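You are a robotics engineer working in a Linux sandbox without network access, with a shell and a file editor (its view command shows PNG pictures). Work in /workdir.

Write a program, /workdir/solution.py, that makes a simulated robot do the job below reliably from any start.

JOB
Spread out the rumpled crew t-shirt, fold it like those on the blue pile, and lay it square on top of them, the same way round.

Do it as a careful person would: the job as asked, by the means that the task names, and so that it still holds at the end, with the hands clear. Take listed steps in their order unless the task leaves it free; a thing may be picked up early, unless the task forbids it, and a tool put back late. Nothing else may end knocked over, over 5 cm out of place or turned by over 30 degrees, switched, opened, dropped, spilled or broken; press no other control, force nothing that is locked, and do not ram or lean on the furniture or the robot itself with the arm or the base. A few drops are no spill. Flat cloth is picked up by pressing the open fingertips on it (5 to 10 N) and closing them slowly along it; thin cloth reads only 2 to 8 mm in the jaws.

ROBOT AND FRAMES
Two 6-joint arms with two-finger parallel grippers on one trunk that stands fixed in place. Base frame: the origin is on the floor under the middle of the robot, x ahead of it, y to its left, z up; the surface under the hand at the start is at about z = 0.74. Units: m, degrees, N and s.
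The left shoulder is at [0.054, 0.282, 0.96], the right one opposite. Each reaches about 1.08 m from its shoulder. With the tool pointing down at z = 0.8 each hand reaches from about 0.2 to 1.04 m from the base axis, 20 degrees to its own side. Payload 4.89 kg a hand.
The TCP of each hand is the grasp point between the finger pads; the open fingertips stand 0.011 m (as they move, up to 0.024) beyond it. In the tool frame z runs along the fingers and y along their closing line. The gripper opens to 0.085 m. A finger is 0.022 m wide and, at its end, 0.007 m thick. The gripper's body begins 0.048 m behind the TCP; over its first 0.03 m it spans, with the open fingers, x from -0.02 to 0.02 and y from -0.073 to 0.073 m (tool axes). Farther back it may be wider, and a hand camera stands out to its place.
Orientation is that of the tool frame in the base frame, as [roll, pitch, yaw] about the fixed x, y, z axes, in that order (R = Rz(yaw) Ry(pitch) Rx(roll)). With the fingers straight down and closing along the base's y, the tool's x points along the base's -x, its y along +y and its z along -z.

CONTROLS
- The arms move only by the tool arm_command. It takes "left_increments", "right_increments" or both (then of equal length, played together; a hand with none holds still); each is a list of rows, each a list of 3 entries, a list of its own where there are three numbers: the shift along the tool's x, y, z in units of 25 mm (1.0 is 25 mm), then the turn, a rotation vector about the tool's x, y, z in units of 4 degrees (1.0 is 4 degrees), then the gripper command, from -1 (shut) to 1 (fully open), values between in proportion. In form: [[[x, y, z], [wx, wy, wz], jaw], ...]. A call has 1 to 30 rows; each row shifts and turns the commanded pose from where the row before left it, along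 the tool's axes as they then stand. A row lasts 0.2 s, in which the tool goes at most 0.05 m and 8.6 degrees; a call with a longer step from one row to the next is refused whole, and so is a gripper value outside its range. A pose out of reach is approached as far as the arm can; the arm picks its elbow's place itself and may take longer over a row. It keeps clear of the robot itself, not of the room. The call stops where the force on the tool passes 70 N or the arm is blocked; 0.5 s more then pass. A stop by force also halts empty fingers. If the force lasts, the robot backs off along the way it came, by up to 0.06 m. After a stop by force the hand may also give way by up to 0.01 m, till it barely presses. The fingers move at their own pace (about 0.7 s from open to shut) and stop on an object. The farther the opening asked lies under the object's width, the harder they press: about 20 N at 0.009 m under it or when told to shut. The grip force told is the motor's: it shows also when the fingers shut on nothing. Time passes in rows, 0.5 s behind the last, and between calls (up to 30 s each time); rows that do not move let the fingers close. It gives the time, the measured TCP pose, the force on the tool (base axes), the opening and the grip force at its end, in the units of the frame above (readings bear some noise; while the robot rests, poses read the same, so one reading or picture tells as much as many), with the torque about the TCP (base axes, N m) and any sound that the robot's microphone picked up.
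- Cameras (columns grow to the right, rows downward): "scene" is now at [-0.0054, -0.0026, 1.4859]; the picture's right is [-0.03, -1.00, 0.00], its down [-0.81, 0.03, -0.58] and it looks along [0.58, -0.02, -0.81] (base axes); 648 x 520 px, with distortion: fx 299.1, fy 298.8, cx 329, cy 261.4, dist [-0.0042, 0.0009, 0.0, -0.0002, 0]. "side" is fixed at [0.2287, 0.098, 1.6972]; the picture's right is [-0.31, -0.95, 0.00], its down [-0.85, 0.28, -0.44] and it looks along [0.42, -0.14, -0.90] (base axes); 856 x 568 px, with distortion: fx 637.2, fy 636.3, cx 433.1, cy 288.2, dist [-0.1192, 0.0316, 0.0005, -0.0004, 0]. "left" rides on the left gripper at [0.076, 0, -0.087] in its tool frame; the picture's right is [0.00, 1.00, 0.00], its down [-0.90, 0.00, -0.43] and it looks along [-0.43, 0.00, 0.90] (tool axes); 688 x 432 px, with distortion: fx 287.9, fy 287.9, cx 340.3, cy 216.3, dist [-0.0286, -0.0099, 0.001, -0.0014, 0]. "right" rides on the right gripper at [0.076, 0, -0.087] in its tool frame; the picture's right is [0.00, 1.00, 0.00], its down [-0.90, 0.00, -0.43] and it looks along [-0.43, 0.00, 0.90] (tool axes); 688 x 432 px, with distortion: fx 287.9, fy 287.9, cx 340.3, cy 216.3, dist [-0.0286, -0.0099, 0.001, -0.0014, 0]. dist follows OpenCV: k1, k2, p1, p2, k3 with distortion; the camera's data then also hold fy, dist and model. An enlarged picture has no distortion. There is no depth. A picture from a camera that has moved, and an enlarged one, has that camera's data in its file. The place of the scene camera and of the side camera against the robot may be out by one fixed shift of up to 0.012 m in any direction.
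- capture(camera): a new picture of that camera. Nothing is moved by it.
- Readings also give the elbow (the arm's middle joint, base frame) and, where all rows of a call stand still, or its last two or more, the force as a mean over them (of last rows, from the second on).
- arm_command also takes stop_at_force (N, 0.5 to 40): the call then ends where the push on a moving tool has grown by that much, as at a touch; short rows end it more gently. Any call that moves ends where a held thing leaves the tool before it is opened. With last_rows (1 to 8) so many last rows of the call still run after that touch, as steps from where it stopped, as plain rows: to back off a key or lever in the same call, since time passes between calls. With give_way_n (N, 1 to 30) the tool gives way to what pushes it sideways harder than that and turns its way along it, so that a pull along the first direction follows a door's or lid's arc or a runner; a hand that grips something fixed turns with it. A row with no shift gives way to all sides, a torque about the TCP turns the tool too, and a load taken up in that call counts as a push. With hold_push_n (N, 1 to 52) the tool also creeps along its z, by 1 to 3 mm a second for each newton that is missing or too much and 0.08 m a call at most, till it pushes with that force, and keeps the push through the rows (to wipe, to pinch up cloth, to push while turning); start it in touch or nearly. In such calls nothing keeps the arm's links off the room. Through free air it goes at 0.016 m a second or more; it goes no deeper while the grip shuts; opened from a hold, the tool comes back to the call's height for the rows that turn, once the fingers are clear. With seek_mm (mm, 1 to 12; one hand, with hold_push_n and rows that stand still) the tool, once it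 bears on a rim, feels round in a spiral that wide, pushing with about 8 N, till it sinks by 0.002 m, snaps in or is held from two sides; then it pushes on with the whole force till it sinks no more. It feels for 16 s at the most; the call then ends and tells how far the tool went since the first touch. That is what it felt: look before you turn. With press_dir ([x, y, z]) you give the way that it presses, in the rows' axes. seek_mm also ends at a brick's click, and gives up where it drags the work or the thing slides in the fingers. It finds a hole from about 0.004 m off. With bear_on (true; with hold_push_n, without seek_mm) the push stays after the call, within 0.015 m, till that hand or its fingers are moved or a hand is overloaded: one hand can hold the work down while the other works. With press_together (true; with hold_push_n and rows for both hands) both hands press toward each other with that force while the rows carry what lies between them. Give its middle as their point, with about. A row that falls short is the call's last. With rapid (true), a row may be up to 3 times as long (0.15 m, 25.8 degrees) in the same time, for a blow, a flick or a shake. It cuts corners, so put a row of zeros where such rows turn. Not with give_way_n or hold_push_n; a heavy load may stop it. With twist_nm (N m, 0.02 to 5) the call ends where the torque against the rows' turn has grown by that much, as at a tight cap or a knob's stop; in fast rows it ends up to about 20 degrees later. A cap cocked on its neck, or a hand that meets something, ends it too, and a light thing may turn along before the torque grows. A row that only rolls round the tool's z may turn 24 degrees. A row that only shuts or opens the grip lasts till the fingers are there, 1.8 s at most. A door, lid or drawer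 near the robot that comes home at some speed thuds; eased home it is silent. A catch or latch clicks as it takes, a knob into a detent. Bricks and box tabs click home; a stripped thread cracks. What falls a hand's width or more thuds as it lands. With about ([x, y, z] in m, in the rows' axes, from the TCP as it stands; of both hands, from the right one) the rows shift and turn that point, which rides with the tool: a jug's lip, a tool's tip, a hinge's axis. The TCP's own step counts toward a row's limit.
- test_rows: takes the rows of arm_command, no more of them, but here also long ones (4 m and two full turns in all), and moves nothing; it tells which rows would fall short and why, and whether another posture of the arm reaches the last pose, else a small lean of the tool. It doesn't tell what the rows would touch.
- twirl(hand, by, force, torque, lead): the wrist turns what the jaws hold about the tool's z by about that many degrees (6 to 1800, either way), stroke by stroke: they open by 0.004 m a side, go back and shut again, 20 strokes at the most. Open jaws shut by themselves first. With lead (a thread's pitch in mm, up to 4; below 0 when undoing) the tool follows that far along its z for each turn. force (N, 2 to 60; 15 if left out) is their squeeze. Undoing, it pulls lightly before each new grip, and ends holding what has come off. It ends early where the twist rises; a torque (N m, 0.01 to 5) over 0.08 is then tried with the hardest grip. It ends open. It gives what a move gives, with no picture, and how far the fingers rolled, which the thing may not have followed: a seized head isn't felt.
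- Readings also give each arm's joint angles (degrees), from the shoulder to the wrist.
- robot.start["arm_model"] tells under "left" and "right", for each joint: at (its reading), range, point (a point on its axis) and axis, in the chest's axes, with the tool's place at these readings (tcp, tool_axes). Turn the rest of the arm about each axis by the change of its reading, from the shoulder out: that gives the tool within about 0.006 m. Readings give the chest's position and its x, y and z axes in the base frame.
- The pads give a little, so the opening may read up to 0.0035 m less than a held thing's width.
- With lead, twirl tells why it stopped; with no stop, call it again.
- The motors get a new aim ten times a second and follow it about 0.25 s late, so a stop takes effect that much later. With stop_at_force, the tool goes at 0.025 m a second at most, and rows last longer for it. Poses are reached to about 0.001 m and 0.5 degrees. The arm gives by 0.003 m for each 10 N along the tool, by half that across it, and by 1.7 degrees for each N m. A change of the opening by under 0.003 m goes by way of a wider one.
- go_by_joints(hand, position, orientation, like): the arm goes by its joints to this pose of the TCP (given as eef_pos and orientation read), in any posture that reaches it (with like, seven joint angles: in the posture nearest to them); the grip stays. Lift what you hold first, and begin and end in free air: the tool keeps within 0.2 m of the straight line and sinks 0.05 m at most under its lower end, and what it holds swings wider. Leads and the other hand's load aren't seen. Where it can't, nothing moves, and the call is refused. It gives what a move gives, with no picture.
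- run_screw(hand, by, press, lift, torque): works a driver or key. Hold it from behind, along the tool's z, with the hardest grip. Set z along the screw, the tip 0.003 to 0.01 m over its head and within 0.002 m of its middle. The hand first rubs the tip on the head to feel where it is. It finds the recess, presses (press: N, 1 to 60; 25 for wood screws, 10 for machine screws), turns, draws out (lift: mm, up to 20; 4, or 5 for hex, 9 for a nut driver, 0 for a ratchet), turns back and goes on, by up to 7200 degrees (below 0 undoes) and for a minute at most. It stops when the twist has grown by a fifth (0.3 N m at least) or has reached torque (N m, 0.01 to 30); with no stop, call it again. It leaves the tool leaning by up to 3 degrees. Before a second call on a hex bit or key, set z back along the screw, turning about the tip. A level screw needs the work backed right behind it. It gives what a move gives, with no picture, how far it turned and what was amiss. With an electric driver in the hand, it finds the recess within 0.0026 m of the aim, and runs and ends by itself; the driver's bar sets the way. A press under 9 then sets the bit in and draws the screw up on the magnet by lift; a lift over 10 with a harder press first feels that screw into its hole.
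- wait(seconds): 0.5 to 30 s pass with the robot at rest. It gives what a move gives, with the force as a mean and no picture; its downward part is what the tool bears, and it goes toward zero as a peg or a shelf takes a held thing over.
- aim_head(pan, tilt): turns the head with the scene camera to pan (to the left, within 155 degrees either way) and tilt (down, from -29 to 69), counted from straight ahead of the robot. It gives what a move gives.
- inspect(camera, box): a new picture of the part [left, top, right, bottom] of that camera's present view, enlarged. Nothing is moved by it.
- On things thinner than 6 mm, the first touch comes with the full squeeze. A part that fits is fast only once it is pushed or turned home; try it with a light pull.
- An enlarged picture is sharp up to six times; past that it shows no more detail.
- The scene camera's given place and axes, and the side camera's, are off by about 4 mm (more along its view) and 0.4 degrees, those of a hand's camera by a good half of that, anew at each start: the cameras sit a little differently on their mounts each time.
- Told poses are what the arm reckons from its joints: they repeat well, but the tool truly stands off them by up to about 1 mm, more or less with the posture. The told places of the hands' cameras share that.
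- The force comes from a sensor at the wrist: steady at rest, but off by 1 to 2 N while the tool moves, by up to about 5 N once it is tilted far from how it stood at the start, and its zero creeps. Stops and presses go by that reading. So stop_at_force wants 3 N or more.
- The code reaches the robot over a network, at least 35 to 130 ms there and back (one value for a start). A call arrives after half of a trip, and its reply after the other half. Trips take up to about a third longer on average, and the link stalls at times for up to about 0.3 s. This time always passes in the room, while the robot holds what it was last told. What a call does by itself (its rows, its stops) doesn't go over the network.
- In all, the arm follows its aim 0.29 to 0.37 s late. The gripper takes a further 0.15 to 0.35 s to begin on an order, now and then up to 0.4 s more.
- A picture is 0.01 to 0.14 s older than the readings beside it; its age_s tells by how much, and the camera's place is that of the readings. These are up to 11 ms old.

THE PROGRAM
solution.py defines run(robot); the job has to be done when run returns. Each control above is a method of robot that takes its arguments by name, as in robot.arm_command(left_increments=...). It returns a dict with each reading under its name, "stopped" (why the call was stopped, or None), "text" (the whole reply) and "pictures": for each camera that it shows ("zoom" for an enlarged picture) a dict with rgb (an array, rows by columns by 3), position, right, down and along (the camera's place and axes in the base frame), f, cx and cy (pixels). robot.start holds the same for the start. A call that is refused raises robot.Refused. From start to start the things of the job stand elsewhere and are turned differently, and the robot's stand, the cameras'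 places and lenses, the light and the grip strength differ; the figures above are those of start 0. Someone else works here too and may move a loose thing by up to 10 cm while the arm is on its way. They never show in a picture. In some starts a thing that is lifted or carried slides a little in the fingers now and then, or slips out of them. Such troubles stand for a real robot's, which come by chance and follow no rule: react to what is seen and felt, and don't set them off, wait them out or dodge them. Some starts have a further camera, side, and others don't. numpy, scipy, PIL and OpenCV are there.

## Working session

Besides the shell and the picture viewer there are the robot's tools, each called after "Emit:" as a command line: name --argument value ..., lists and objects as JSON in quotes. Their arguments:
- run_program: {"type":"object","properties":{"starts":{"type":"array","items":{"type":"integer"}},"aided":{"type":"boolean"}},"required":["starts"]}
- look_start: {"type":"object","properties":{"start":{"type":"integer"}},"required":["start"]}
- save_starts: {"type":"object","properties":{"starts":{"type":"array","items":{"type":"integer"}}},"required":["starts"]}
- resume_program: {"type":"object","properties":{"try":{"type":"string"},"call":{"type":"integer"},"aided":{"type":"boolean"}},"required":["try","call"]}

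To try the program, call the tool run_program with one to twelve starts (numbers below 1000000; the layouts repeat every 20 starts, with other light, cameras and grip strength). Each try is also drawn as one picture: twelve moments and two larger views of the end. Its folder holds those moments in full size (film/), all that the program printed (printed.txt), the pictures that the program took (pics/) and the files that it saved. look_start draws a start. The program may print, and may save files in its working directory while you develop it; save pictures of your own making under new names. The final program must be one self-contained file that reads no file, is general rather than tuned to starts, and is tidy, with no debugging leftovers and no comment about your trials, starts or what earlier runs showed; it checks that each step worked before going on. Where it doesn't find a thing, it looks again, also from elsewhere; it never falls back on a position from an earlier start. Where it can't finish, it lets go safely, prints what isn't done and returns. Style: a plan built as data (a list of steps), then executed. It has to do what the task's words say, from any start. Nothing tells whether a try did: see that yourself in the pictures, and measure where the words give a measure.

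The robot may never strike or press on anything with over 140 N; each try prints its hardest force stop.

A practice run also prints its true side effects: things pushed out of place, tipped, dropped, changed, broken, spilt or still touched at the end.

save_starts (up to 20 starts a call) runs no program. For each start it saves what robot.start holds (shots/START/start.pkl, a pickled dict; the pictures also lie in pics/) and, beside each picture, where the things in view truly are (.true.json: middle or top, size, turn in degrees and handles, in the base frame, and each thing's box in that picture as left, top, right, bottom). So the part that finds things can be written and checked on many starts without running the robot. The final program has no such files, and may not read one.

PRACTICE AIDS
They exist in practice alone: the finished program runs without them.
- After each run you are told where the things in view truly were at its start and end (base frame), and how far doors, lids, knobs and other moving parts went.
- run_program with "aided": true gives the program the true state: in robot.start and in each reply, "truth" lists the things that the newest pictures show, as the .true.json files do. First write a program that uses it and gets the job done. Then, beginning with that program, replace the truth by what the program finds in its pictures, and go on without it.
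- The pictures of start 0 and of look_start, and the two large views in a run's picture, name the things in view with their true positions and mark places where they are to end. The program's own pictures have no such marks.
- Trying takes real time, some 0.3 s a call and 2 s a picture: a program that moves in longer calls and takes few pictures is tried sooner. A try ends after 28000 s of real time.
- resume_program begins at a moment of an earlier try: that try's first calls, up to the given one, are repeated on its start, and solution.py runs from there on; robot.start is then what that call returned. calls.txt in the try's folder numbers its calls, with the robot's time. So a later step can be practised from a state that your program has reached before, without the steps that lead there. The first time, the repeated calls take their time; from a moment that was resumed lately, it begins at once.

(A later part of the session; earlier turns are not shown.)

Emit:
run_program --starts '[306,308,312,314,315,316,317,318,320,323,329,330]' --aided false

```text
start 306: the program ran to its end; ended at 183 s after 105 calls; force stops 0; side effects: none; picture: runs/046_start306/film.png
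truly, at the start (base frame, m): blue t-shirt middle [0.556, 0.035, 0.754], its own corners (two of the hem, then the upper outer ends) [[0.787, -0.171, 0.746], [0.793, 0.224, 0.741], [0.448, 0.303, 0.746], [0.411, -0.157, 0.745]], the middle of its top edge [0.439, 0.062, 0.776], 44% lying open; folded blue t-shirt middle [0.532, -0.419, 0.769], turned -89.0 degrees; folded blue t-shirt middle [0.549, -0.414, 0.749], turned -91.0 degrees
truly, at the end (base frame, m): blue t-shirt middle [0.508, -0.417, 0.794], its own corners (two of the hem, then the upper outer ends) [[0.631, -0.377, 0.783], [0.581, -0.475, 0.786], [0.603, -0.409, 0.802], [0.578, -0.46, 0.792]], the middle of its top edge [0.714, -0.404, 0.781], 30% lying open; folded blue t-shirt middle [0.532, -0.419, 0.769], turned -89.0 degrees; folded blue t-shirt middle [0.549, -0.414, 0.749], turned -91.0 degrees; white wiping cloth middle [0.554, 0.528, 0.758], its own corners [[0.595, 0.444, 0.741], [0.517, 0.475, 0.741], [0.507, 0.528, 0.741], [0.59, 0.659, 0.741]], 29% lying open
The shirt is folded and lies on the pile.

start 308: the program ran to its end; ended at 184 s after 108 calls; force stops 0; side effects: none; picture: runs/046_start308/film.png
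truly, at the start (base frame, m): blue t-shirt middle [0.629, -0.023, 0.754], its own corners (two of the hem, then the upper outer ends) [[0.879, -0.206, 0.746], [0.846, 0.188, 0.741], [0.497, 0.233, 0.746], [0.504, -0.227, 0.745]], the middle of its top edge [0.511, -0.008, 0.776], 44% lying open; folded blue t-shirt middle [0.632, -0.419, 0.769], turned -89.0 degrees; folded blue t-shirt middle [0.649, -0.414, 0.749], turned -91.0 degrees; white wiping cloth middle [0.654, 0.527, 0.758], its own corners [[0.695, 0.443, 0.741], [0.618, 0.48, 0.741], [0.607, 0.527, 0.741], [0.69, 0.657, 0.741]], 30% lying open
truly, at the end (base frame, m): blue t-shirt middle [0.606, -0.424, 0.794], its own corners (two of the hem, then the upper outer ends) [[0.737, -0.383, 0.804], [0.757, -0.49, 0.788], [0.674, -0.391, 0.803], [0.646, -0.474, 0.794]], the middle of its top edge [0.798, -0.426, 0.781], 28% lying open; folded blue t-shirt middle [0.631, -0.419, 0.769], turned -89.0 degrees; folded blue t-shirt middle [0.649, -0.414, 0.749], turned -91.0 degrees; white wiping cloth middle [0.654, 0.527, 0.758], its own corners [[0.695, 0.443, 0.741], [0.618, 0.48, 0.741], [0.607, 0.527, 0.741], [0.69, 0.658, 0.741]], 30% lying open; orange wiping cloth middle [0.415, 0.554, 0.755], its own corners [[0.371, 0.433, 0.75], [0.409, 0.511, 0.741], [0.48, 0.657, 0.741], [0.51, 0.535, 0.741]], 32% lying open
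The shirt is folded and lies on the pile.

start 312: the program ran to its end; ended at 193 s after 106 calls; force stops 0; side effects: none; picture: runs/046_start312/film.png
truly, at the start (base frame, m): blue t-shirt middle [0.579, -0.073, 0.754], its own corners (two of the hem, then the upper outer ends) [[0.829, -0.256, 0.746], [0.796, 0.138, 0.741], [0.447, 0.183, 0.746], [0.454, -0.277, 0.745]], the middle of its top edge [0.461, -0.058, 0.776], 44% lying open; folded blue t-shirt middle [0.582, -0.469, 0.769], turned -89.0 degrees; folded blue t-shirt middle [0.599, -0.464, 0.749], turned -91.0 degrees
truly, at the end (base frame, m): blue t-shirt middle [0.557, -0.469, 0.793], its own corners (two of the hem, then the upper outer ends) [[0.678, -0.396, 0.786], [0.679, -0.549, 0.786], [0.642, -0.449, 0.811], [0.616, -0.501, 0.796]], the middle of its top edge [0.761, -0.457, 0.781], 30% lying open; white wiping cloth middle [0.605, 0.478, 0.757], its own corners [[0.645, 0.393, 0.741], [0.569, 0.421, 0.741], [0.557, 0.477, 0.741], [0.64, 0.609, 0.741]], 30% lying open; folded blue t-shirt middle [0.581, -0.469, 0.769], turned -89.0 degrees; folded blue t-shirt middle [0.599, -0.464, 0.749], turned -91.0 degrees; orange wiping cloth middle [0.365, 0.504, 0.755], its own corners [[0.321, 0.383, 0.75], [0.359, 0.461, 0.741], [0.43, 0.607, 0.741], [0.46, 0.485, 0.741]], 32% lying open
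The shirt is folded and lies on the pile.

start 314: the program ran to its end; ended at 189 s after 106 calls; force stops 0; side effects: none; picture: runs/046_start314/film.png
truly, at the start (base frame, m): blue t-shirt middle [0.55, 0.037, 0.754], its own corners (two of the hem, then the upper outer ends) [[0.838, -0.071, 0.746], [0.702, 0.299, 0.741], [0.353, 0.249, 0.746], [0.484, -0.194, 0.745]], the middle of its top edge [0.431, 0.021, 0.776], 44% lying open; folded blue t-shirt middle [0.532, -0.419, 0.769], turned -89.0 degrees; folded blue t-shirt middle [0.549, -0.414, 0.749], turned -91.0 degrees
truly, at the end (base frame, m): blue t-shirt middle [0.507, -0.419, 0.792], its own corners (two of the hem, then the upper outer ends) [[0.654, -0.357, 0.792], [0.631, -0.489, 0.786], [0.585, -0.379, 0.792], [0.568, -0.469, 0.79]], the middle of its top edge [0.703, -0.416, 0.781], 29% lying open; folded blue t-shirt middle [0.531, -0.419, 0.769], turned -89.0 degrees; folded blue t-shirt middle [0.549, -0.414, 0.749], turned -91.0 degrees; white wiping cloth middle [0.554, 0.527, 0.758], its own corners [[0.595, 0.443, 0.741], [0.518, 0.48, 0.741], [0.507, 0.527, 0.741], [0.59, 0.657, 0.741]], 30% lying open
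The shirt is folded and lies on the pile.

start 315: the program ran to its end; ended at 182 s after 105 calls; force stops 0; side effects: none; picture: runs/046_start315/film.png
truly, at the start (base frame, m): blue t-shirt middle [0.627, 0.008, 0.754], its own corners (two of the hem, then the upper outer ends) [[0.874, -0.176, 0.746], [0.846, 0.217, 0.741], [0.495, 0.266, 0.747], [0.5, -0.196, 0.745]], the middle of its top edge [0.508, 0.025, 0.776], 44% lying open; folded blue t-shirt middle [0.582, -0.419, 0.769], turned -89.0 degrees; folded blue t-shirt middle [0.599, -0.414, 0.749], turned -91.0 degrees; white wiping cloth middle [0.604, 0.527, 0.758], its own corners [[0.645, 0.443, 0.741], [0.568, 0.48, 0.741], [0.557, 0.527, 0.741], [0.64, 0.657, 0.741]], 30% lying open
truly, at the end (base frame, m): blue t-shirt middle [0.555, -0.415, 0.792], its own corners (two of the hem, then the upper outer ends) [[0.69, -0.325, 0.783], [0.703, -0.502, 0.781], [0.636, -0.387, 0.792], [0.614, -0.464, 0.794]], the middle of its top edge [0.752, -0.42, 0.781], 29% lying open; folded blue t-shirt middle [0.581, -0.419, 0.769], turned -89.0 degrees; folded blue t-shirt middle [0.599, -0.414, 0.749], turned -91.0 degrees; white wiping cloth middle [0.604, 0.527, 0.758], its own corners [[0.644, 0.443, 0.741], [0.568, 0.477, 0.742], [0.557, 0.527, 0.741], [0.64, 0.658, 0.742]], 30% lying open
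The shirt is folded and lies on the pile.

start 316: the program ran to its end; ended at 192 s after 105 calls; force stops 0; side effects: none; picture: runs/046_start316/film.png
truly, at the start (base frame, m): blue t-shirt middle [0.513, 0.056, 0.754], its own corners (two of the hem, then the upper outer ends) [[0.739, -0.154, 0.746], [0.754, 0.24, 0.741], [0.411, 0.327, 0.746], [0.364, -0.132, 0.745]], the middle of its top edge [0.397, 0.086, 0.776], 44% lying open; folded blue t-shirt middle [0.532, -0.419, 0.769], turned -89.0 degrees; folded blue t-shirt middle [0.549, -0.414, 0.749], turned -91.0 degrees; white wiping cloth middle [0.554, 0.527, 0.758], its own corners [[0.595, 0.443, 0.741], [0.518, 0.48, 0.741], [0.507, 0.527, 0.741], [0.59, 0.657, 0.741]], 30% lying open
truly, at the end (base frame, m): blue t-shirt middle [0.51, -0.419, 0.793], its own corners (two of the hem, then the upper outer ends) [[0.672, -0.335, 0.792], [0.629, -0.478, 0.781], [0.582, -0.394, 0.799], [0.556, -0.465, 0.798]], the middle of its top edge [0.699, -0.412, 0.781], 28% lying open; folded blue t-shirt middle [0.531, -0.419, 0.769], turned -89.0 degrees; folded blue t-shirt middle [0.549, -0.414, 0.749], turned -91.0 degrees; white wiping cloth middle [0.554, 0.527, 0.758], its own corners [[0.595, 0.443, 0.741], [0.518, 0.48, 0.741], [0.507, 0.527, 0.741], [0.59, 0.657, 0.741]], 30% lying open
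The shirt is folded and lies on the pile.

start 317: the program ran to its end; ended at 187 s after 105 calls; force stops 0; side effects: none; picture: runs/046_start317/film.png
truly, at the start (base frame, m): blue t-shirt middle [0.524, 0.003, 0.754], its own corners (two of the hem, then the upper outer ends) [[0.774, -0.179, 0.746], [0.741, 0.214, 0.741], [0.391, 0.259, 0.746], [0.4, -0.202, 0.745]], the middle of its top edge [0.405, 0.018, 0.776], 44% lying open; folded blue t-shirt middle [0.532, -0.419, 0.769], turned -89.0 degrees; folded blue t-shirt middle [0.549, -0.414, 0.749], turned -91.0 degrees; white wiping cloth middle [0.554, 0.527, 0.758], its own corners [[0.595, 0.443, 0.741], [0.518, 0.48, 0.741], [0.507, 0.528, 0.741], [0.589, 0.658, 0.741]], 30% lying open
truly, at the end (base frame, m): blue t-shirt middle [0.509, -0.415, 0.793], its own corners (two of the hem, then the upper outer ends) [[0.643, -0.328, 0.786], [0.61, -0.489, 0.8], [0.582, -0.385, 0.806], [0.578, -0.455, 0.784]], the middle of its top edge [0.701, -0.425, 0.781], 29% lying open; folded blue t-shirt middle [0.532, -0.419, 0.769], turned -89.0 degrees; folded blue t-shirt middle [0.549, -0.414, 0.749], turned -91.0 degrees; white wiping cloth middle [0.554, 0.527, 0.758], its own corners [[0.595, 0.443, 0.741], [0.518, 0.48, 0.741], [0.507, 0.528, 0.741], [0.589, 0.658, 0.741]], 30% lying open
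The shirt is folded and lies on the pile.

start 318: the program ran to its end; ended at 196 s after 106 calls; force stops 0; side effects: none; picture: runs/046_start318/film.png
truly, at the start (base frame, m): blue t-shirt middle [0.553, -0.003, 0.754], its own corners (two of the hem, then the upper outer ends) [[0.815, -0.167, 0.746], [0.756, 0.223, 0.741], [0.403, 0.244, 0.746], [0.443, -0.216, 0.745]], the middle of its top edge [0.434, 0.005, 0.776], 44% lying open; folded blue t-shirt middle [0.532, -0.469, 0.769], turned -89.0 degrees; folded blue t-shirt middle [0.549, -0.464, 0.749], turned -91.0 degrees
truly, at the end (base frame, m): blue t-shirt middle [0.509, -0.465, 0.792], its own corners (two of the hem, then the upper outer ends) [[0.628, -0.397, 0.795], [0.64, -0.571, 0.787], [0.585, -0.424, 0.793], [0.573, -0.514, 0.788]], the middle of its top edge [0.705, -0.461, 0.781], 30% lying open; folded blue t-shirt middle [0.531, -0.469, 0.769], turned -89.0 degrees; white wiping cloth middle [0.554, 0.477, 0.758], its own corners [[0.594, 0.393, 0.741], [0.518, 0.429, 0.741], [0.507, 0.477, 0.741], [0.59, 0.608, 0.741]], 30% lying open; folded blue t-shirt middle [0.549, -0.464, 0.749], turned -91.0 degrees
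The shirt is folded and lies on the pile.

start 320: the program ran to its end; ended at 185 s after 105 calls; force stops 0; side effects: none; picture: runs/046_start320/film.png
truly, at the start (base frame, m): blue t-shirt middle [0.482, 0.021, 0.754], its own corners (two of the hem, then the upper outer ends) [[0.736, -0.156, 0.746], [0.694, 0.237, 0.741], [0.343, 0.274, 0.746], [0.363, -0.187, 0.745]], the middle of its top edge [0.363, 0.033, 0.776], 44% lying open; folded blue t-shirt middle [0.532, -0.419, 0.769], turned -89.0 degrees; folded blue t-shirt middle [0.549, -0.414, 0.749], turned -91.0 degrees; white wiping cloth middle [0.554, 0.527, 0.758], its own corners [[0.595, 0.443, 0.741], [0.518, 0.48, 0.741], [0.507, 0.528, 0.741], [0.589, 0.658, 0.741]], 30% lying open
truly, at the end (base frame, m): blue t-shirt middle [0.511, -0.414, 0.794], its own corners (two of the hem, then the upper outer ends) [[0.633, -0.362, 0.807], [0.667, -0.487, 0.781], [0.587, -0.383, 0.804], [0.557, -0.463, 0.789]], the middle of its top edge [0.699, -0.404, 0.781], 28% lying open; folded blue t-shirt middle [0.532, -0.419, 0.769], turned -89.0 degrees; folded blue t-shirt middle [0.549, -0.414, 0.749], turned -91.0 degrees; white wiping cloth middle [0.554, 0.527, 0.758], its own corners [[0.595, 0.443, 0.741], [0.518, 0.48, 0.741], [0.507, 0.528, 0.741], [0.589, 0.658, 0.741]], 30% lying open
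The shirt is folded and lies on the pile.

start 323: the program ran to its end; ended at 191 s after 123 calls; force stops 0; side effects: none; picture: runs/046_start323/film.png
truly, at the start (base frame, m): blue t-shirt middle [0.692, 0.03, 0.754], its own corners (two of the hem, then the upper outer ends) [[0.943, -0.149, 0.746], [0.906, 0.244, 0.741], [0.555, 0.285, 0.746], [0.57, -0.176, 0.745]], the middle of its top edge [0.573, 0.044, 0.776], 44% lying open; folded blue t-shirt middle [0.732, -0.419, 0.769], turned -89.0 degrees; folded blue t-shirt middle [0.749, -0.414, 0.749], turned -91.0 degrees
truly, at the end (base frame, m): blue t-shirt middle [0.703, -0.422, 0.794], its own corners (two of the hem, then the upper outer ends) [[0.816, -0.382, 0.79], [0.824, -0.499, 0.791], [0.816, -0.426, 0.787], [0.772, -0.412, 0.791]], the middle of its top edge [0.908, -0.401, 0.781], 30% lying open; folded blue t-shirt middle [0.732, -0.419, 0.769], turned -89.0 degrees; folded blue t-shirt middle [0.749, -0.414, 0.749], turned -91.0 degrees; white wiping cloth middle [0.754, 0.528, 0.758], its own corners [[0.795, 0.443, 0.741], [0.718, 0.478, 0.742], [0.707, 0.528, 0.741], [0.79, 0.658, 0.741]], 30% lying open; orange wiping cloth middle [0.515, 0.554, 0.755], its own corners [[0.471, 0.433, 0.75], [0.509, 0.511, 0.741], [0.58, 0.657, 0.741], [0.61, 0.535, 0.741]], 32% lying open
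The shirt is folded and lies on the pile.

start 329: the program ran to its end; ended at 189 s after 105 calls; force stops 0; side effects: none; picture: runs/046_start329/film.png
truly, at the start (base frame, m): blue t-shirt middle [0.532, 0.036, 0.754], its own corners (two of the hem, then the upper outer ends) [[0.779, -0.148, 0.746], [0.751, 0.246, 0.741], [0.4, 0.294, 0.746], [0.406, -0.167, 0.745]], the middle of its top edge [0.413, 0.053, 0.776], 44% lying open; folded blue t-shirt middle [0.532, -0.419, 0.769], turned -89.0 degrees; folded blue t-shirt middle [0.549, -0.414, 0.749], turned -91.0 degrees; white wiping cloth middle [0.554, 0.527, 0.758], its own corners [[0.595, 0.443, 0.741], [0.518, 0.48, 0.741], [0.507, 0.528, 0.741], [0.589, 0.658, 0.741]], 30% lying open
truly, at the end (base frame, m): blue t-shirt middle [0.515, -0.423, 0.793], its own corners (two of the hem, then the upper outer ends) [[0.64, -0.354, 0.806], [0.635, -0.501, 0.781], [0.595, -0.4, 0.8], [0.587, -0.467, 0.796]], the middle of its top edge [0.709, -0.407, 0.781], 30% lying open; folded blue t-shirt middle [0.532, -0.419, 0.769], turned -89.0 degrees; folded blue t-shirt middle [0.549, -0.414, 0.749], turned -91.0 degrees; white wiping cloth middle [0.555, 0.528, 0.758], its own corners [[0.595, 0.443, 0.741], [0.518, 0.467, 0.742], [0.507, 0.528, 0.741], [0.59, 0.659, 0.741]], 30% lying open
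The shirt is folded and lies on the pile.

start 330: the program ran to its end; ended at 182 s after 105 calls; force stops 0; side effects: none; picture: runs/046_start330/film.png
truly, at the start (base frame, m): blue t-shirt middle [0.555, 0.019, 0.754], its own corners (two of the hem, then the upper outer ends) [[0.825, -0.131, 0.746], [0.744, 0.255, 0.741], [0.39, 0.256, 0.746], [0.456, -0.201, 0.745]], the middle of its top edge [0.435, 0.019, 0.776], 44% lying open; folded blue t-shirt middle [0.532, -0.419, 0.769], turned -89.0 degrees; folded blue t-shirt middle [0.549, -0.414, 0.749], turned -91.0 degrees
truly, at the end (base frame, m): blue t-shirt middle [0.508, -0.416, 0.794], its own corners (two of the hem, then the upper outer ends) [[0.632, -0.329, 0.781], [0.621, -0.458, 0.784], [0.596, -0.41, 0.807], [0.562, -0.445, 0.796]], the middle of its top edge [0.71, -0.419, 0.781], 30% lying open; folded blue t-shirt middle [0.531, -0.419, 0.769], turned -89.0 degrees; folded blue t-shirt middle [0.549, -0.414, 0.749], turned -91.0 degrees; white wiping cloth middle [0.554, 0.527, 0.758], its own corners [[0.595, 0.443, 0.741], [0.518, 0.48, 0.741], [0.507, 0.527, 0.741], [0.59, 0.658, 0.742]], 30% lying open
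The shirt is folded and lies on the pile.
```

```bash
cd /workdir/dev; timeout 300 python /tmp/fin2.py 46
```

```text
306 collar tips beyond pile end +17 | wall side beyond pile edge: max +2 median -3 | left outline beyond pile foot +0
308 collar tips beyond pile end -5 | wall side beyond pile edge: max +11 median -2 | left outline beyond pile foot +0
312 collar tips beyond pile end +16 | wall side beyond pile edge: max +5 median -2 | left outline beyond pile foot +0
314 collar tips beyond pile end +2 | wall side beyond pile edge: max +1 median -5 | left outline beyond pile foot +0
315 collar tips beyond pile end +2 | wall side beyond pile edge: max +7 median -4 | left outline beyond pile foot +0
316 collar tips beyond pile end -0 | wall side beyond pile edge: max +8 median -7 | left outline beyond pile foot +0
317 collar tips beyond pile end -2 | wall side beyond pile edge: max +6 median -4 | left outline beyond pile foot +0
318 collar tips beyond pile end +6 | wall side beyond pile edge: max +0 median -11 | left outline beyond pile foot +0
320 collar tips beyond pile end -1 | wall side beyond pile edge: max +9 median -6 | left outline beyond pile foot +2
323 collar tips beyond pile end +15 | wall side beyond pile edge: max +4 median -2 | left outline beyond pile foot +0
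329 collar tips beyond pile end +6 | wall side beyond pile edge: max +18 median +1 | left outline beyond pile foot +0
330 collar tips beyond pile end +5 | wall side beyond pile edge: max +8 median -7 | left outline beyond pile foot +0
```

View /workdir/v/a.png

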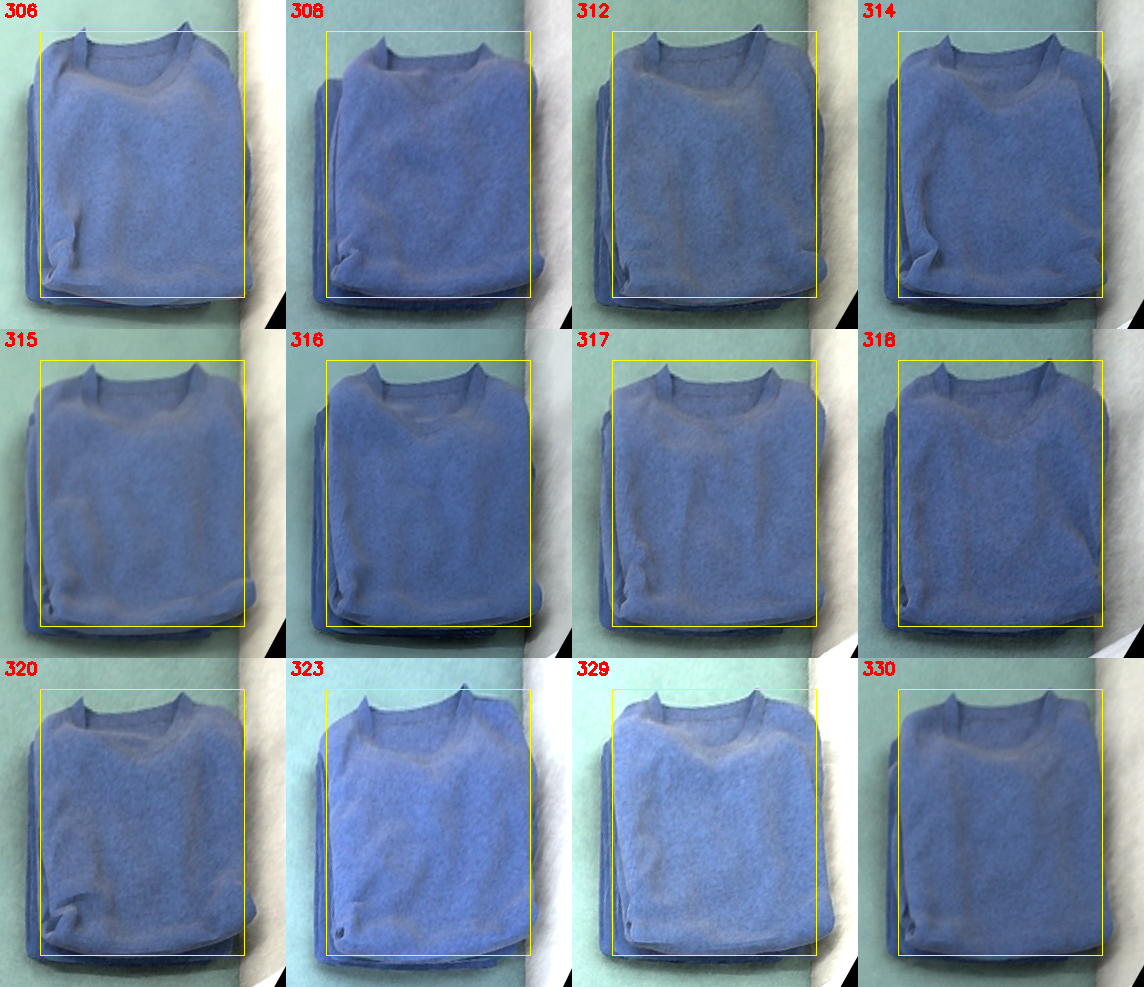

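View /workdir/v/b.png

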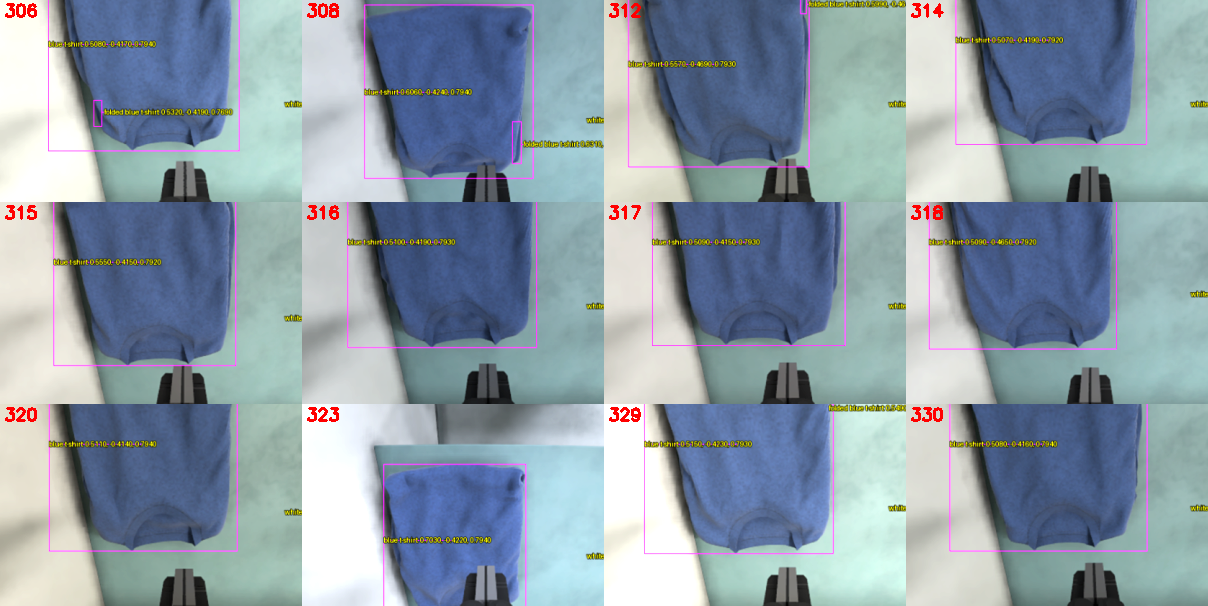

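Emit:
run_program --starts '[321,322,324,325,327,331,333,339]' --aided false

```text
start 321: the program ran to its end; ended at 187 s after 105 calls; force stops 0; side effects: none; picture: runs/047_start321/film.png
truly, at the start (base frame, m): blue t-shirt middle [0.559, 0.045, 0.754], its own corners (two of the hem, then the upper outer ends) [[0.768, -0.182, 0.746], [0.813, 0.21, 0.741], [0.477, 0.322, 0.746], [0.396, -0.132, 0.745]], the middle of its top edge [0.445, 0.083, 0.776], 44% lying open; folded blue t-shirt middle [0.532, -0.419, 0.769], turned -89.0 degrees; folded blue t-shirt middle [0.549, -0.414, 0.749], turned -91.0 degrees; white wiping cloth middle [0.554, 0.527, 0.758], its own corners [[0.595, 0.443, 0.741], [0.518, 0.48, 0.741], [0.507, 0.528, 0.741], [0.589, 0.658, 0.741]], 30% lying open
truly, at the end (base frame, m): blue t-shirt middle [0.508, -0.414, 0.793], its own corners (two of the hem, then the upper outer ends) [[0.657, -0.343, 0.781], [0.603, -0.458, 0.788], [0.587, -0.401, 0.802], [0.58, -0.461, 0.795]], the middle of its top edge [0.702, -0.408, 0.781], 29% lying open; folded blue t-shirt middle [0.532, -0.419, 0.769], turned -89.0 degrees; folded blue t-shirt middle [0.549, -0.414, 0.749], turned -91.0 degrees; white wiping cloth middle [0.554, 0.527, 0.758], its own corners [[0.595, 0.443, 0.741], [0.518, 0.48, 0.741], [0.507, 0.528, 0.741], [0.589, 0.658, 0.741]], 30% lying open
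The shirt is folded and lies on the pile.

start 322: the program ran to its end; ended at 182 s after 106 calls; force stops 0; side effects: none; picture: runs/047_start322/film.png
truly, at the start (base frame, m): blue t-shirt middle [0.54, -0.017, 0.754], its own corners (two of the hem, then the upper outer ends) [[0.773, -0.219, 0.746], [0.774, 0.175, 0.741], [0.428, 0.249, 0.747], [0.398, -0.211, 0.744]], the middle of its top edge [0.423, 0.008, 0.776], 44% lying open; folded blue t-shirt middle [0.582, -0.469, 0.769], turned -89.0 degrees; folded blue t-shirt middle [0.599, -0.464, 0.749], turned -91.0 degrees; white wiping cloth middle [0.604, 0.477, 0.758], its own corners [[0.645, 0.393, 0.741], [0.568, 0.43, 0.741], [0.557, 0.477, 0.741], [0.64, 0.607, 0.741]], 30% lying open
truly, at the end (base frame, m): blue t-shirt middle [0.558, -0.466, 0.793], its own corners (two of the hem, then the upper outer ends) [[0.701, -0.401, 0.789], [0.661, -0.529, 0.787], [0.649, -0.452, 0.793], [0.628, -0.517, 0.795]], the middle of its top edge [0.757, -0.472, 0.781], 30% lying open; white wiping cloth middle [0.605, 0.478, 0.758], its own corners [[0.644, 0.394, 0.741], [0.569, 0.427, 0.742], [0.557, 0.477, 0.741], [0.64, 0.608, 0.741]], 30% lying open; folded blue t-shirt middle [0.581, -0.469, 0.769], turned -89.0 degrees; folded blue t-shirt middle [0.599, -0.464, 0.749], turned -91.0 degrees; orange wiping cloth middle [0.365, 0.504, 0.755], its own corners [[0.321, 0.383, 0.75], [0.359, 0.461, 0.741], [0.43, 0.607, 0.741], [0.46, 0.485, 0.741]], 32% lying open
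The shirt is folded and lies on the pile.

start 324: the program ran to its end; ended at 191 s after 105 calls; force stops 0; side effects: none; picture: runs/047_start324/film.png
truly, at the start (base frame, m): blue t-shirt middle [0.535, 0.015, 0.754], its own corners (two of the hem, then the upper outer ends) [[0.784, -0.167, 0.746], [0.753, 0.227, 0.741], [0.402, 0.272, 0.746], [0.41, -0.19, 0.745]], the middle of its top edge [0.416, 0.031, 0.776], 44% lying open; folded blue t-shirt middle [0.532, -0.419, 0.769], turned -89.0 degrees; folded blue t-shirt middle [0.549, -0.414, 0.749], turned -91.0 degrees; white wiping cloth middle [0.554, 0.527, 0.758], its own corners [[0.595, 0.443, 0.741], [0.518, 0.48, 0.741], [0.507, 0.527, 0.741], [0.59, 0.657, 0.741]], 30% lying open
truly, at the end (base frame, m): blue t-shirt middle [0.505, -0.422, 0.795], its own corners (two of the hem, then the upper outer ends) [[0.617, -0.342, 0.795], [0.63, -0.496, 0.781], [0.571, -0.376, 0.795], [0.569, -0.459, 0.8]], the middle of its top edge [0.698, -0.413, 0.781], 29% lying open; folded blue t-shirt middle [0.531, -0.419, 0.769], turned -89.0 degrees; folded blue t-shirt middle [0.549, -0.414, 0.749], turned -91.0 degrees; white wiping cloth middle [0.554, 0.527, 0.758], its own corners [[0.595, 0.443, 0.741], [0.518, 0.48, 0.741], [0.507, 0.527, 0.741], [0.59, 0.657, 0.741]], 30% lying open
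The shirt is folded and lies on the pile.

start 325: the program ran to its end; ended at 196 s after 105 calls; force stops 0; side effects: none; picture: runs/047_start325/film.png
truly, at the start (base frame, m): blue t-shirt middle [0.573, 0.027, 0.754], its own corners (two of the hem, then the upper outer ends) [[0.831, -0.144, 0.746], [0.782, 0.248, 0.741], [0.429, 0.278, 0.746], [0.457, -0.183, 0.744]], the middle of its top edge [0.454, 0.038, 0.776], 44% lying open; folded blue t-shirt middle [0.532, -0.419, 0.769], turned -89.0 degrees; folded blue t-shirt middle [0.549, -0.414, 0.749], turned -91.0 degrees
truly, at the end (base frame, m): blue t-shirt middle [0.504, -0.415, 0.794], its own corners (two of the hem, then the upper outer ends) [[0.627, -0.331, 0.782], [0.604, -0.466, 0.786], [0.58, -0.371, 0.793], [0.573, -0.461, 0.811]], the middle of its top edge [0.7, -0.418, 0.781], 28% lying open; folded blue t-shirt middle [0.531, -0.419, 0.769], turned -89.0 degrees; folded blue t-shirt middle [0.549, -0.414, 0.749], turned -91.0 degrees; white wiping cloth middle [0.555, 0.527, 0.758], its own corners [[0.595, 0.443, 0.741], [0.517, 0.475, 0.742], [0.507, 0.527, 0.741], [0.59, 0.658, 0.741]], 29% lying open
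The shirt is folded and lies on the pile.

start 327: the program ran to its end; ended at 190 s after 107 calls; force stops 0; side effects: none; picture: runs/047_start327/film.png
truly, at the start (base frame, m): blue t-shirt middle [0.631, 0.059, 0.754], its own corners (two of the hem, then the upper outer ends) [[0.848, -0.161, 0.746], [0.88, 0.232, 0.741], [0.54, 0.334, 0.746], [0.474, -0.123, 0.745]], the middle of its top edge [0.517, 0.094, 0.776], 44% lying open; folded blue t-shirt middle [0.632, -0.419, 0.769], turned -89.0 degrees; folded blue t-shirt middle [0.649, -0.414, 0.749], turned -91.0 degrees
truly, at the end (base frame, m): blue t-shirt middle [0.617, -0.421, 0.793], its own corners (two of the hem, then the upper outer ends) [[0.745, -0.316, 0.781], [0.717, -0.493, 0.781], [0.713, -0.399, 0.805], [0.685, -0.462, 0.799]], the middle of its top edge [0.809, -0.395, 0.781], 31% lying open; folded blue t-shirt middle [0.632, -0.419, 0.769], turned -89.0 degrees; folded blue t-shirt middle [0.649, -0.414, 0.749], turned -91.0 degrees; white wiping cloth middle [0.654, 0.527, 0.758], its own corners [[0.695, 0.443, 0.741], [0.618, 0.48, 0.741], [0.607, 0.528, 0.741], [0.689, 0.658, 0.741]], 30% lying open; orange wiping cloth middle [0.415, 0.554, 0.755], its own corners [[0.371, 0.433, 0.75], [0.409, 0.512, 0.741], [0.48, 0.657, 0.741], [0.51, 0.535, 0.741]], 32% lying open
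The shirt is folded and lies on the pile.

start 331: the program ran to its end; ended at 186 s after 105 calls; force stops 0; side effects: none; picture: runs/047_start331/film.png
truly, at the start (base frame, m): blue t-shirt middle [0.533, 0.03, 0.754], its own corners (two of the hem, then the upper outer ends) [[0.77, -0.168, 0.746], [0.764, 0.226, 0.741], [0.418, 0.295, 0.746], [0.396, -0.166, 0.745]], the middle of its top edge [0.416, 0.053, 0.776], 44% lying open; folded blue t-shirt middle [0.532, -0.419, 0.769], turned -89.0 degrees; folded blue t-shirt middle [0.549, -0.414, 0.749], turned -91.0 degrees; white wiping cloth middle [0.554, 0.527, 0.758], its own corners [[0.595, 0.443, 0.741], [0.518, 0.48, 0.741], [0.507, 0.527, 0.741], [0.59, 0.657, 0.741]], 30% lying open
truly, at the end (base frame, m): blue t-shirt middle [0.51, -0.417, 0.793], its own corners (two of the hem, then the upper outer ends) [[0.665, -0.338, 0.784], [0.627, -0.489, 0.785], [0.582, -0.377, 0.795], [0.578, -0.454, 0.791]], the middle of its top edge [0.708, -0.416, 0.781], 30% lying open; folded blue t-shirt middle [0.531, -0.419, 0.769], turned -89.0 degrees; folded blue t-shirt middle [0.549, -0.414, 0.749], turned -91.0 degrees; white wiping cloth middle [0.554, 0.527, 0.758], its own corners [[0.595, 0.444, 0.741], [0.517, 0.477, 0.741], [0.507, 0.527, 0.741], [0.59, 0.658, 0.741]], 30% lying open
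The shirt is folded and lies on the pile.

start 333: the program ran to its end; ended at 195 s after 106 calls; force stops 0; side effects: none; picture: runs/047_start333/film.png
truly, at the start (base frame, m): blue t-shirt middle [0.529, -0.073, 0.754], its own corners (two of the hem, then the upper outer ends) [[0.779, -0.256, 0.746], [0.746, 0.138, 0.741], [0.397, 0.183, 0.746], [0.404, -0.277, 0.745]], the middle of its top edge [0.411, -0.058, 0.776], 44% lying open; folded blue t-shirt middle [0.532, -0.469, 0.769], turned -89.0 degrees; folded blue t-shirt middle [0.549, -0.464, 0.749], turned -91.0 degrees; white wiping cloth middle [0.554, 0.477, 0.758], its own corners [[0.595, 0.393, 0.741], [0.518, 0.43, 0.741], [0.507, 0.477, 0.741], [0.59, 0.607, 0.741]], 30% lying open
truly, at the end (base frame, m): blue t-shirt middle [0.502, -0.466, 0.793], its own corners (two of the hem, then the upper outer ends) [[0.639, -0.396, 0.788], [0.617, -0.517, 0.801], [0.584, -0.432, 0.801], [0.551, -0.503, 0.791]], the middle of its top edge [0.697, -0.455, 0.781], 29% lying open; folded blue t-shirt middle [0.531, -0.469, 0.769], turned -89.0 degrees; white wiping cloth middle [0.554, 0.477, 0.758], its own corners [[0.592, 0.394, 0.741], [0.518, 0.429, 0.741], [0.507, 0.477, 0.741], [0.59, 0.608, 0.742]], 30% lying open; folded blue t-shirt middle [0.549, -0.464, 0.749], turned -91.0 degrees
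The shirt is folded and lies on the pile.

start 339: the program ran to its end; ended at 185 s after 105 calls; force stops 0; side effects: none; picture: runs/047_start339/film.png
truly, at the start (base frame, m): blue t-shirt middle [0.555, 0.013, 0.754], its own corners (two of the hem, then the upper outer ends) [[0.803, -0.173, 0.745], [0.773, 0.223, 0.741], [0.423, 0.27, 0.746], [0.429, -0.192, 0.745]], the middle of its top edge [0.436, 0.029, 0.776], 44% lying open; folded blue t-shirt middle [0.532, -0.419, 0.769], turned -89.0 degrees; folded blue t-shirt middle [0.549, -0.414, 0.749], turned -91.0 degrees; white wiping cloth middle [0.554, 0.527, 0.758], its own corners [[0.595, 0.443, 0.741], [0.518, 0.48, 0.741], [0.507, 0.528, 0.741], [0.589, 0.658, 0.741]], 30% lying open
truly, at the end (base frame, m): blue t-shirt middle [0.508, -0.416, 0.793], its own corners (two of the hem, then the upper outer ends) [[0.666, -0.342, 0.786], [0.616, -0.457, 0.789], [0.578, -0.374, 0.792], [0.575, -0.465, 0.805]], the middle of its top edge [0.71, -0.403, 0.781], 29% lying open; folded blue t-shirt middle [0.532, -0.419, 0.769], turned -89.0 degrees; folded blue t-shirt middle [0.549, -0.414, 0.749], turned -91.0 degrees; white wiping cloth middle [0.554, 0.528, 0.758], its own corners [[0.593, 0.443, 0.741], [0.516, 0.473, 0.742], [0.507, 0.528, 0.741], [0.59, 0.659, 0.741]], 30% lying open
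The shirt is folded and lies on the pile.
```

```bash
cd /workdir/dev; timeout 300 python /tmp/fin2.py 47; md5sum ../solution.py
```

```text
321 collar tips beyond pile end -3 | wall side beyond pile edge: max -5 median -18 | left outline beyond pile foot +0
322 collar tips beyond pile end +13 | wall side beyond pile edge: max +5 median -6 | left outline beyond pile foot +0
324 collar tips beyond pile end -11 | wall side beyond pile edge: max +5 median -6 | left outline beyond pile foot -2
325 collar tips beyond pile end +2 | wall side beyond pile edge: max +5 median -8 | left outline beyond pile foot -2
327 collar tips beyond pile end +20 | wall side beyond pile edge: max +9 median +0 | left outline beyond pile foot +0
331 collar tips beyond pile end +4 | wall side beyond pile edge: max +4 median -5 | left outline beyond pile foot +0
333 collar tips beyond pile end +0 | wall side beyond pile edge: max +11 median -11 | left outline beyond pile foot +0
339 collar tips beyond pile end +10 | wall side beyond pile edge: max -2 median -19 | left outline beyond pile foot +0
1f6df99301866d5e2953cd9553139320  ../solution.py
```

View /workdir/v/a.png

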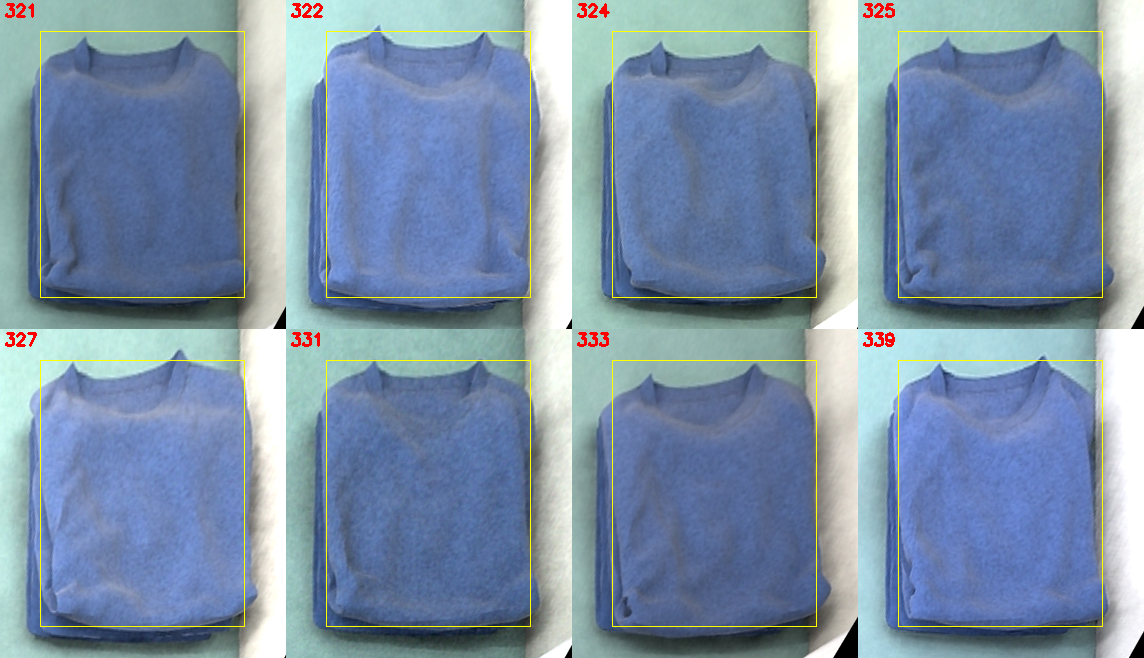

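View /workdir/v/b.png

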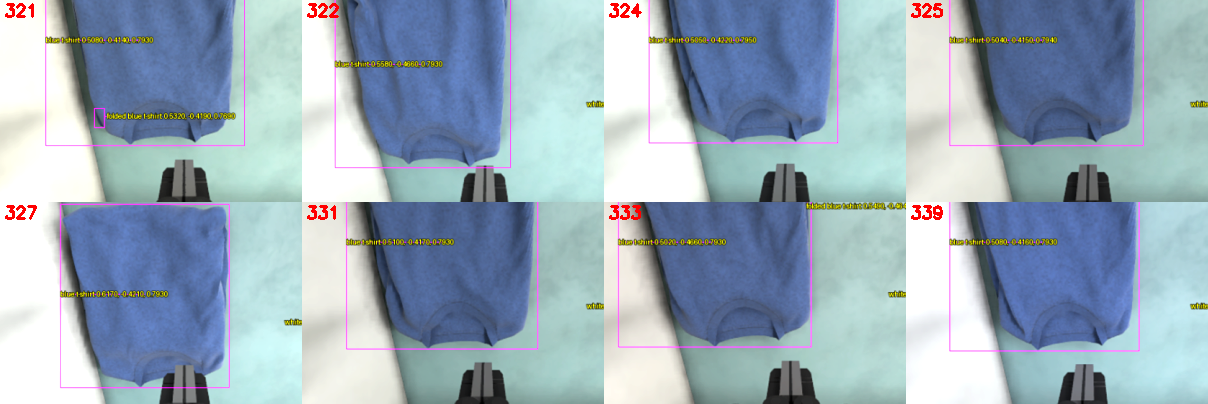

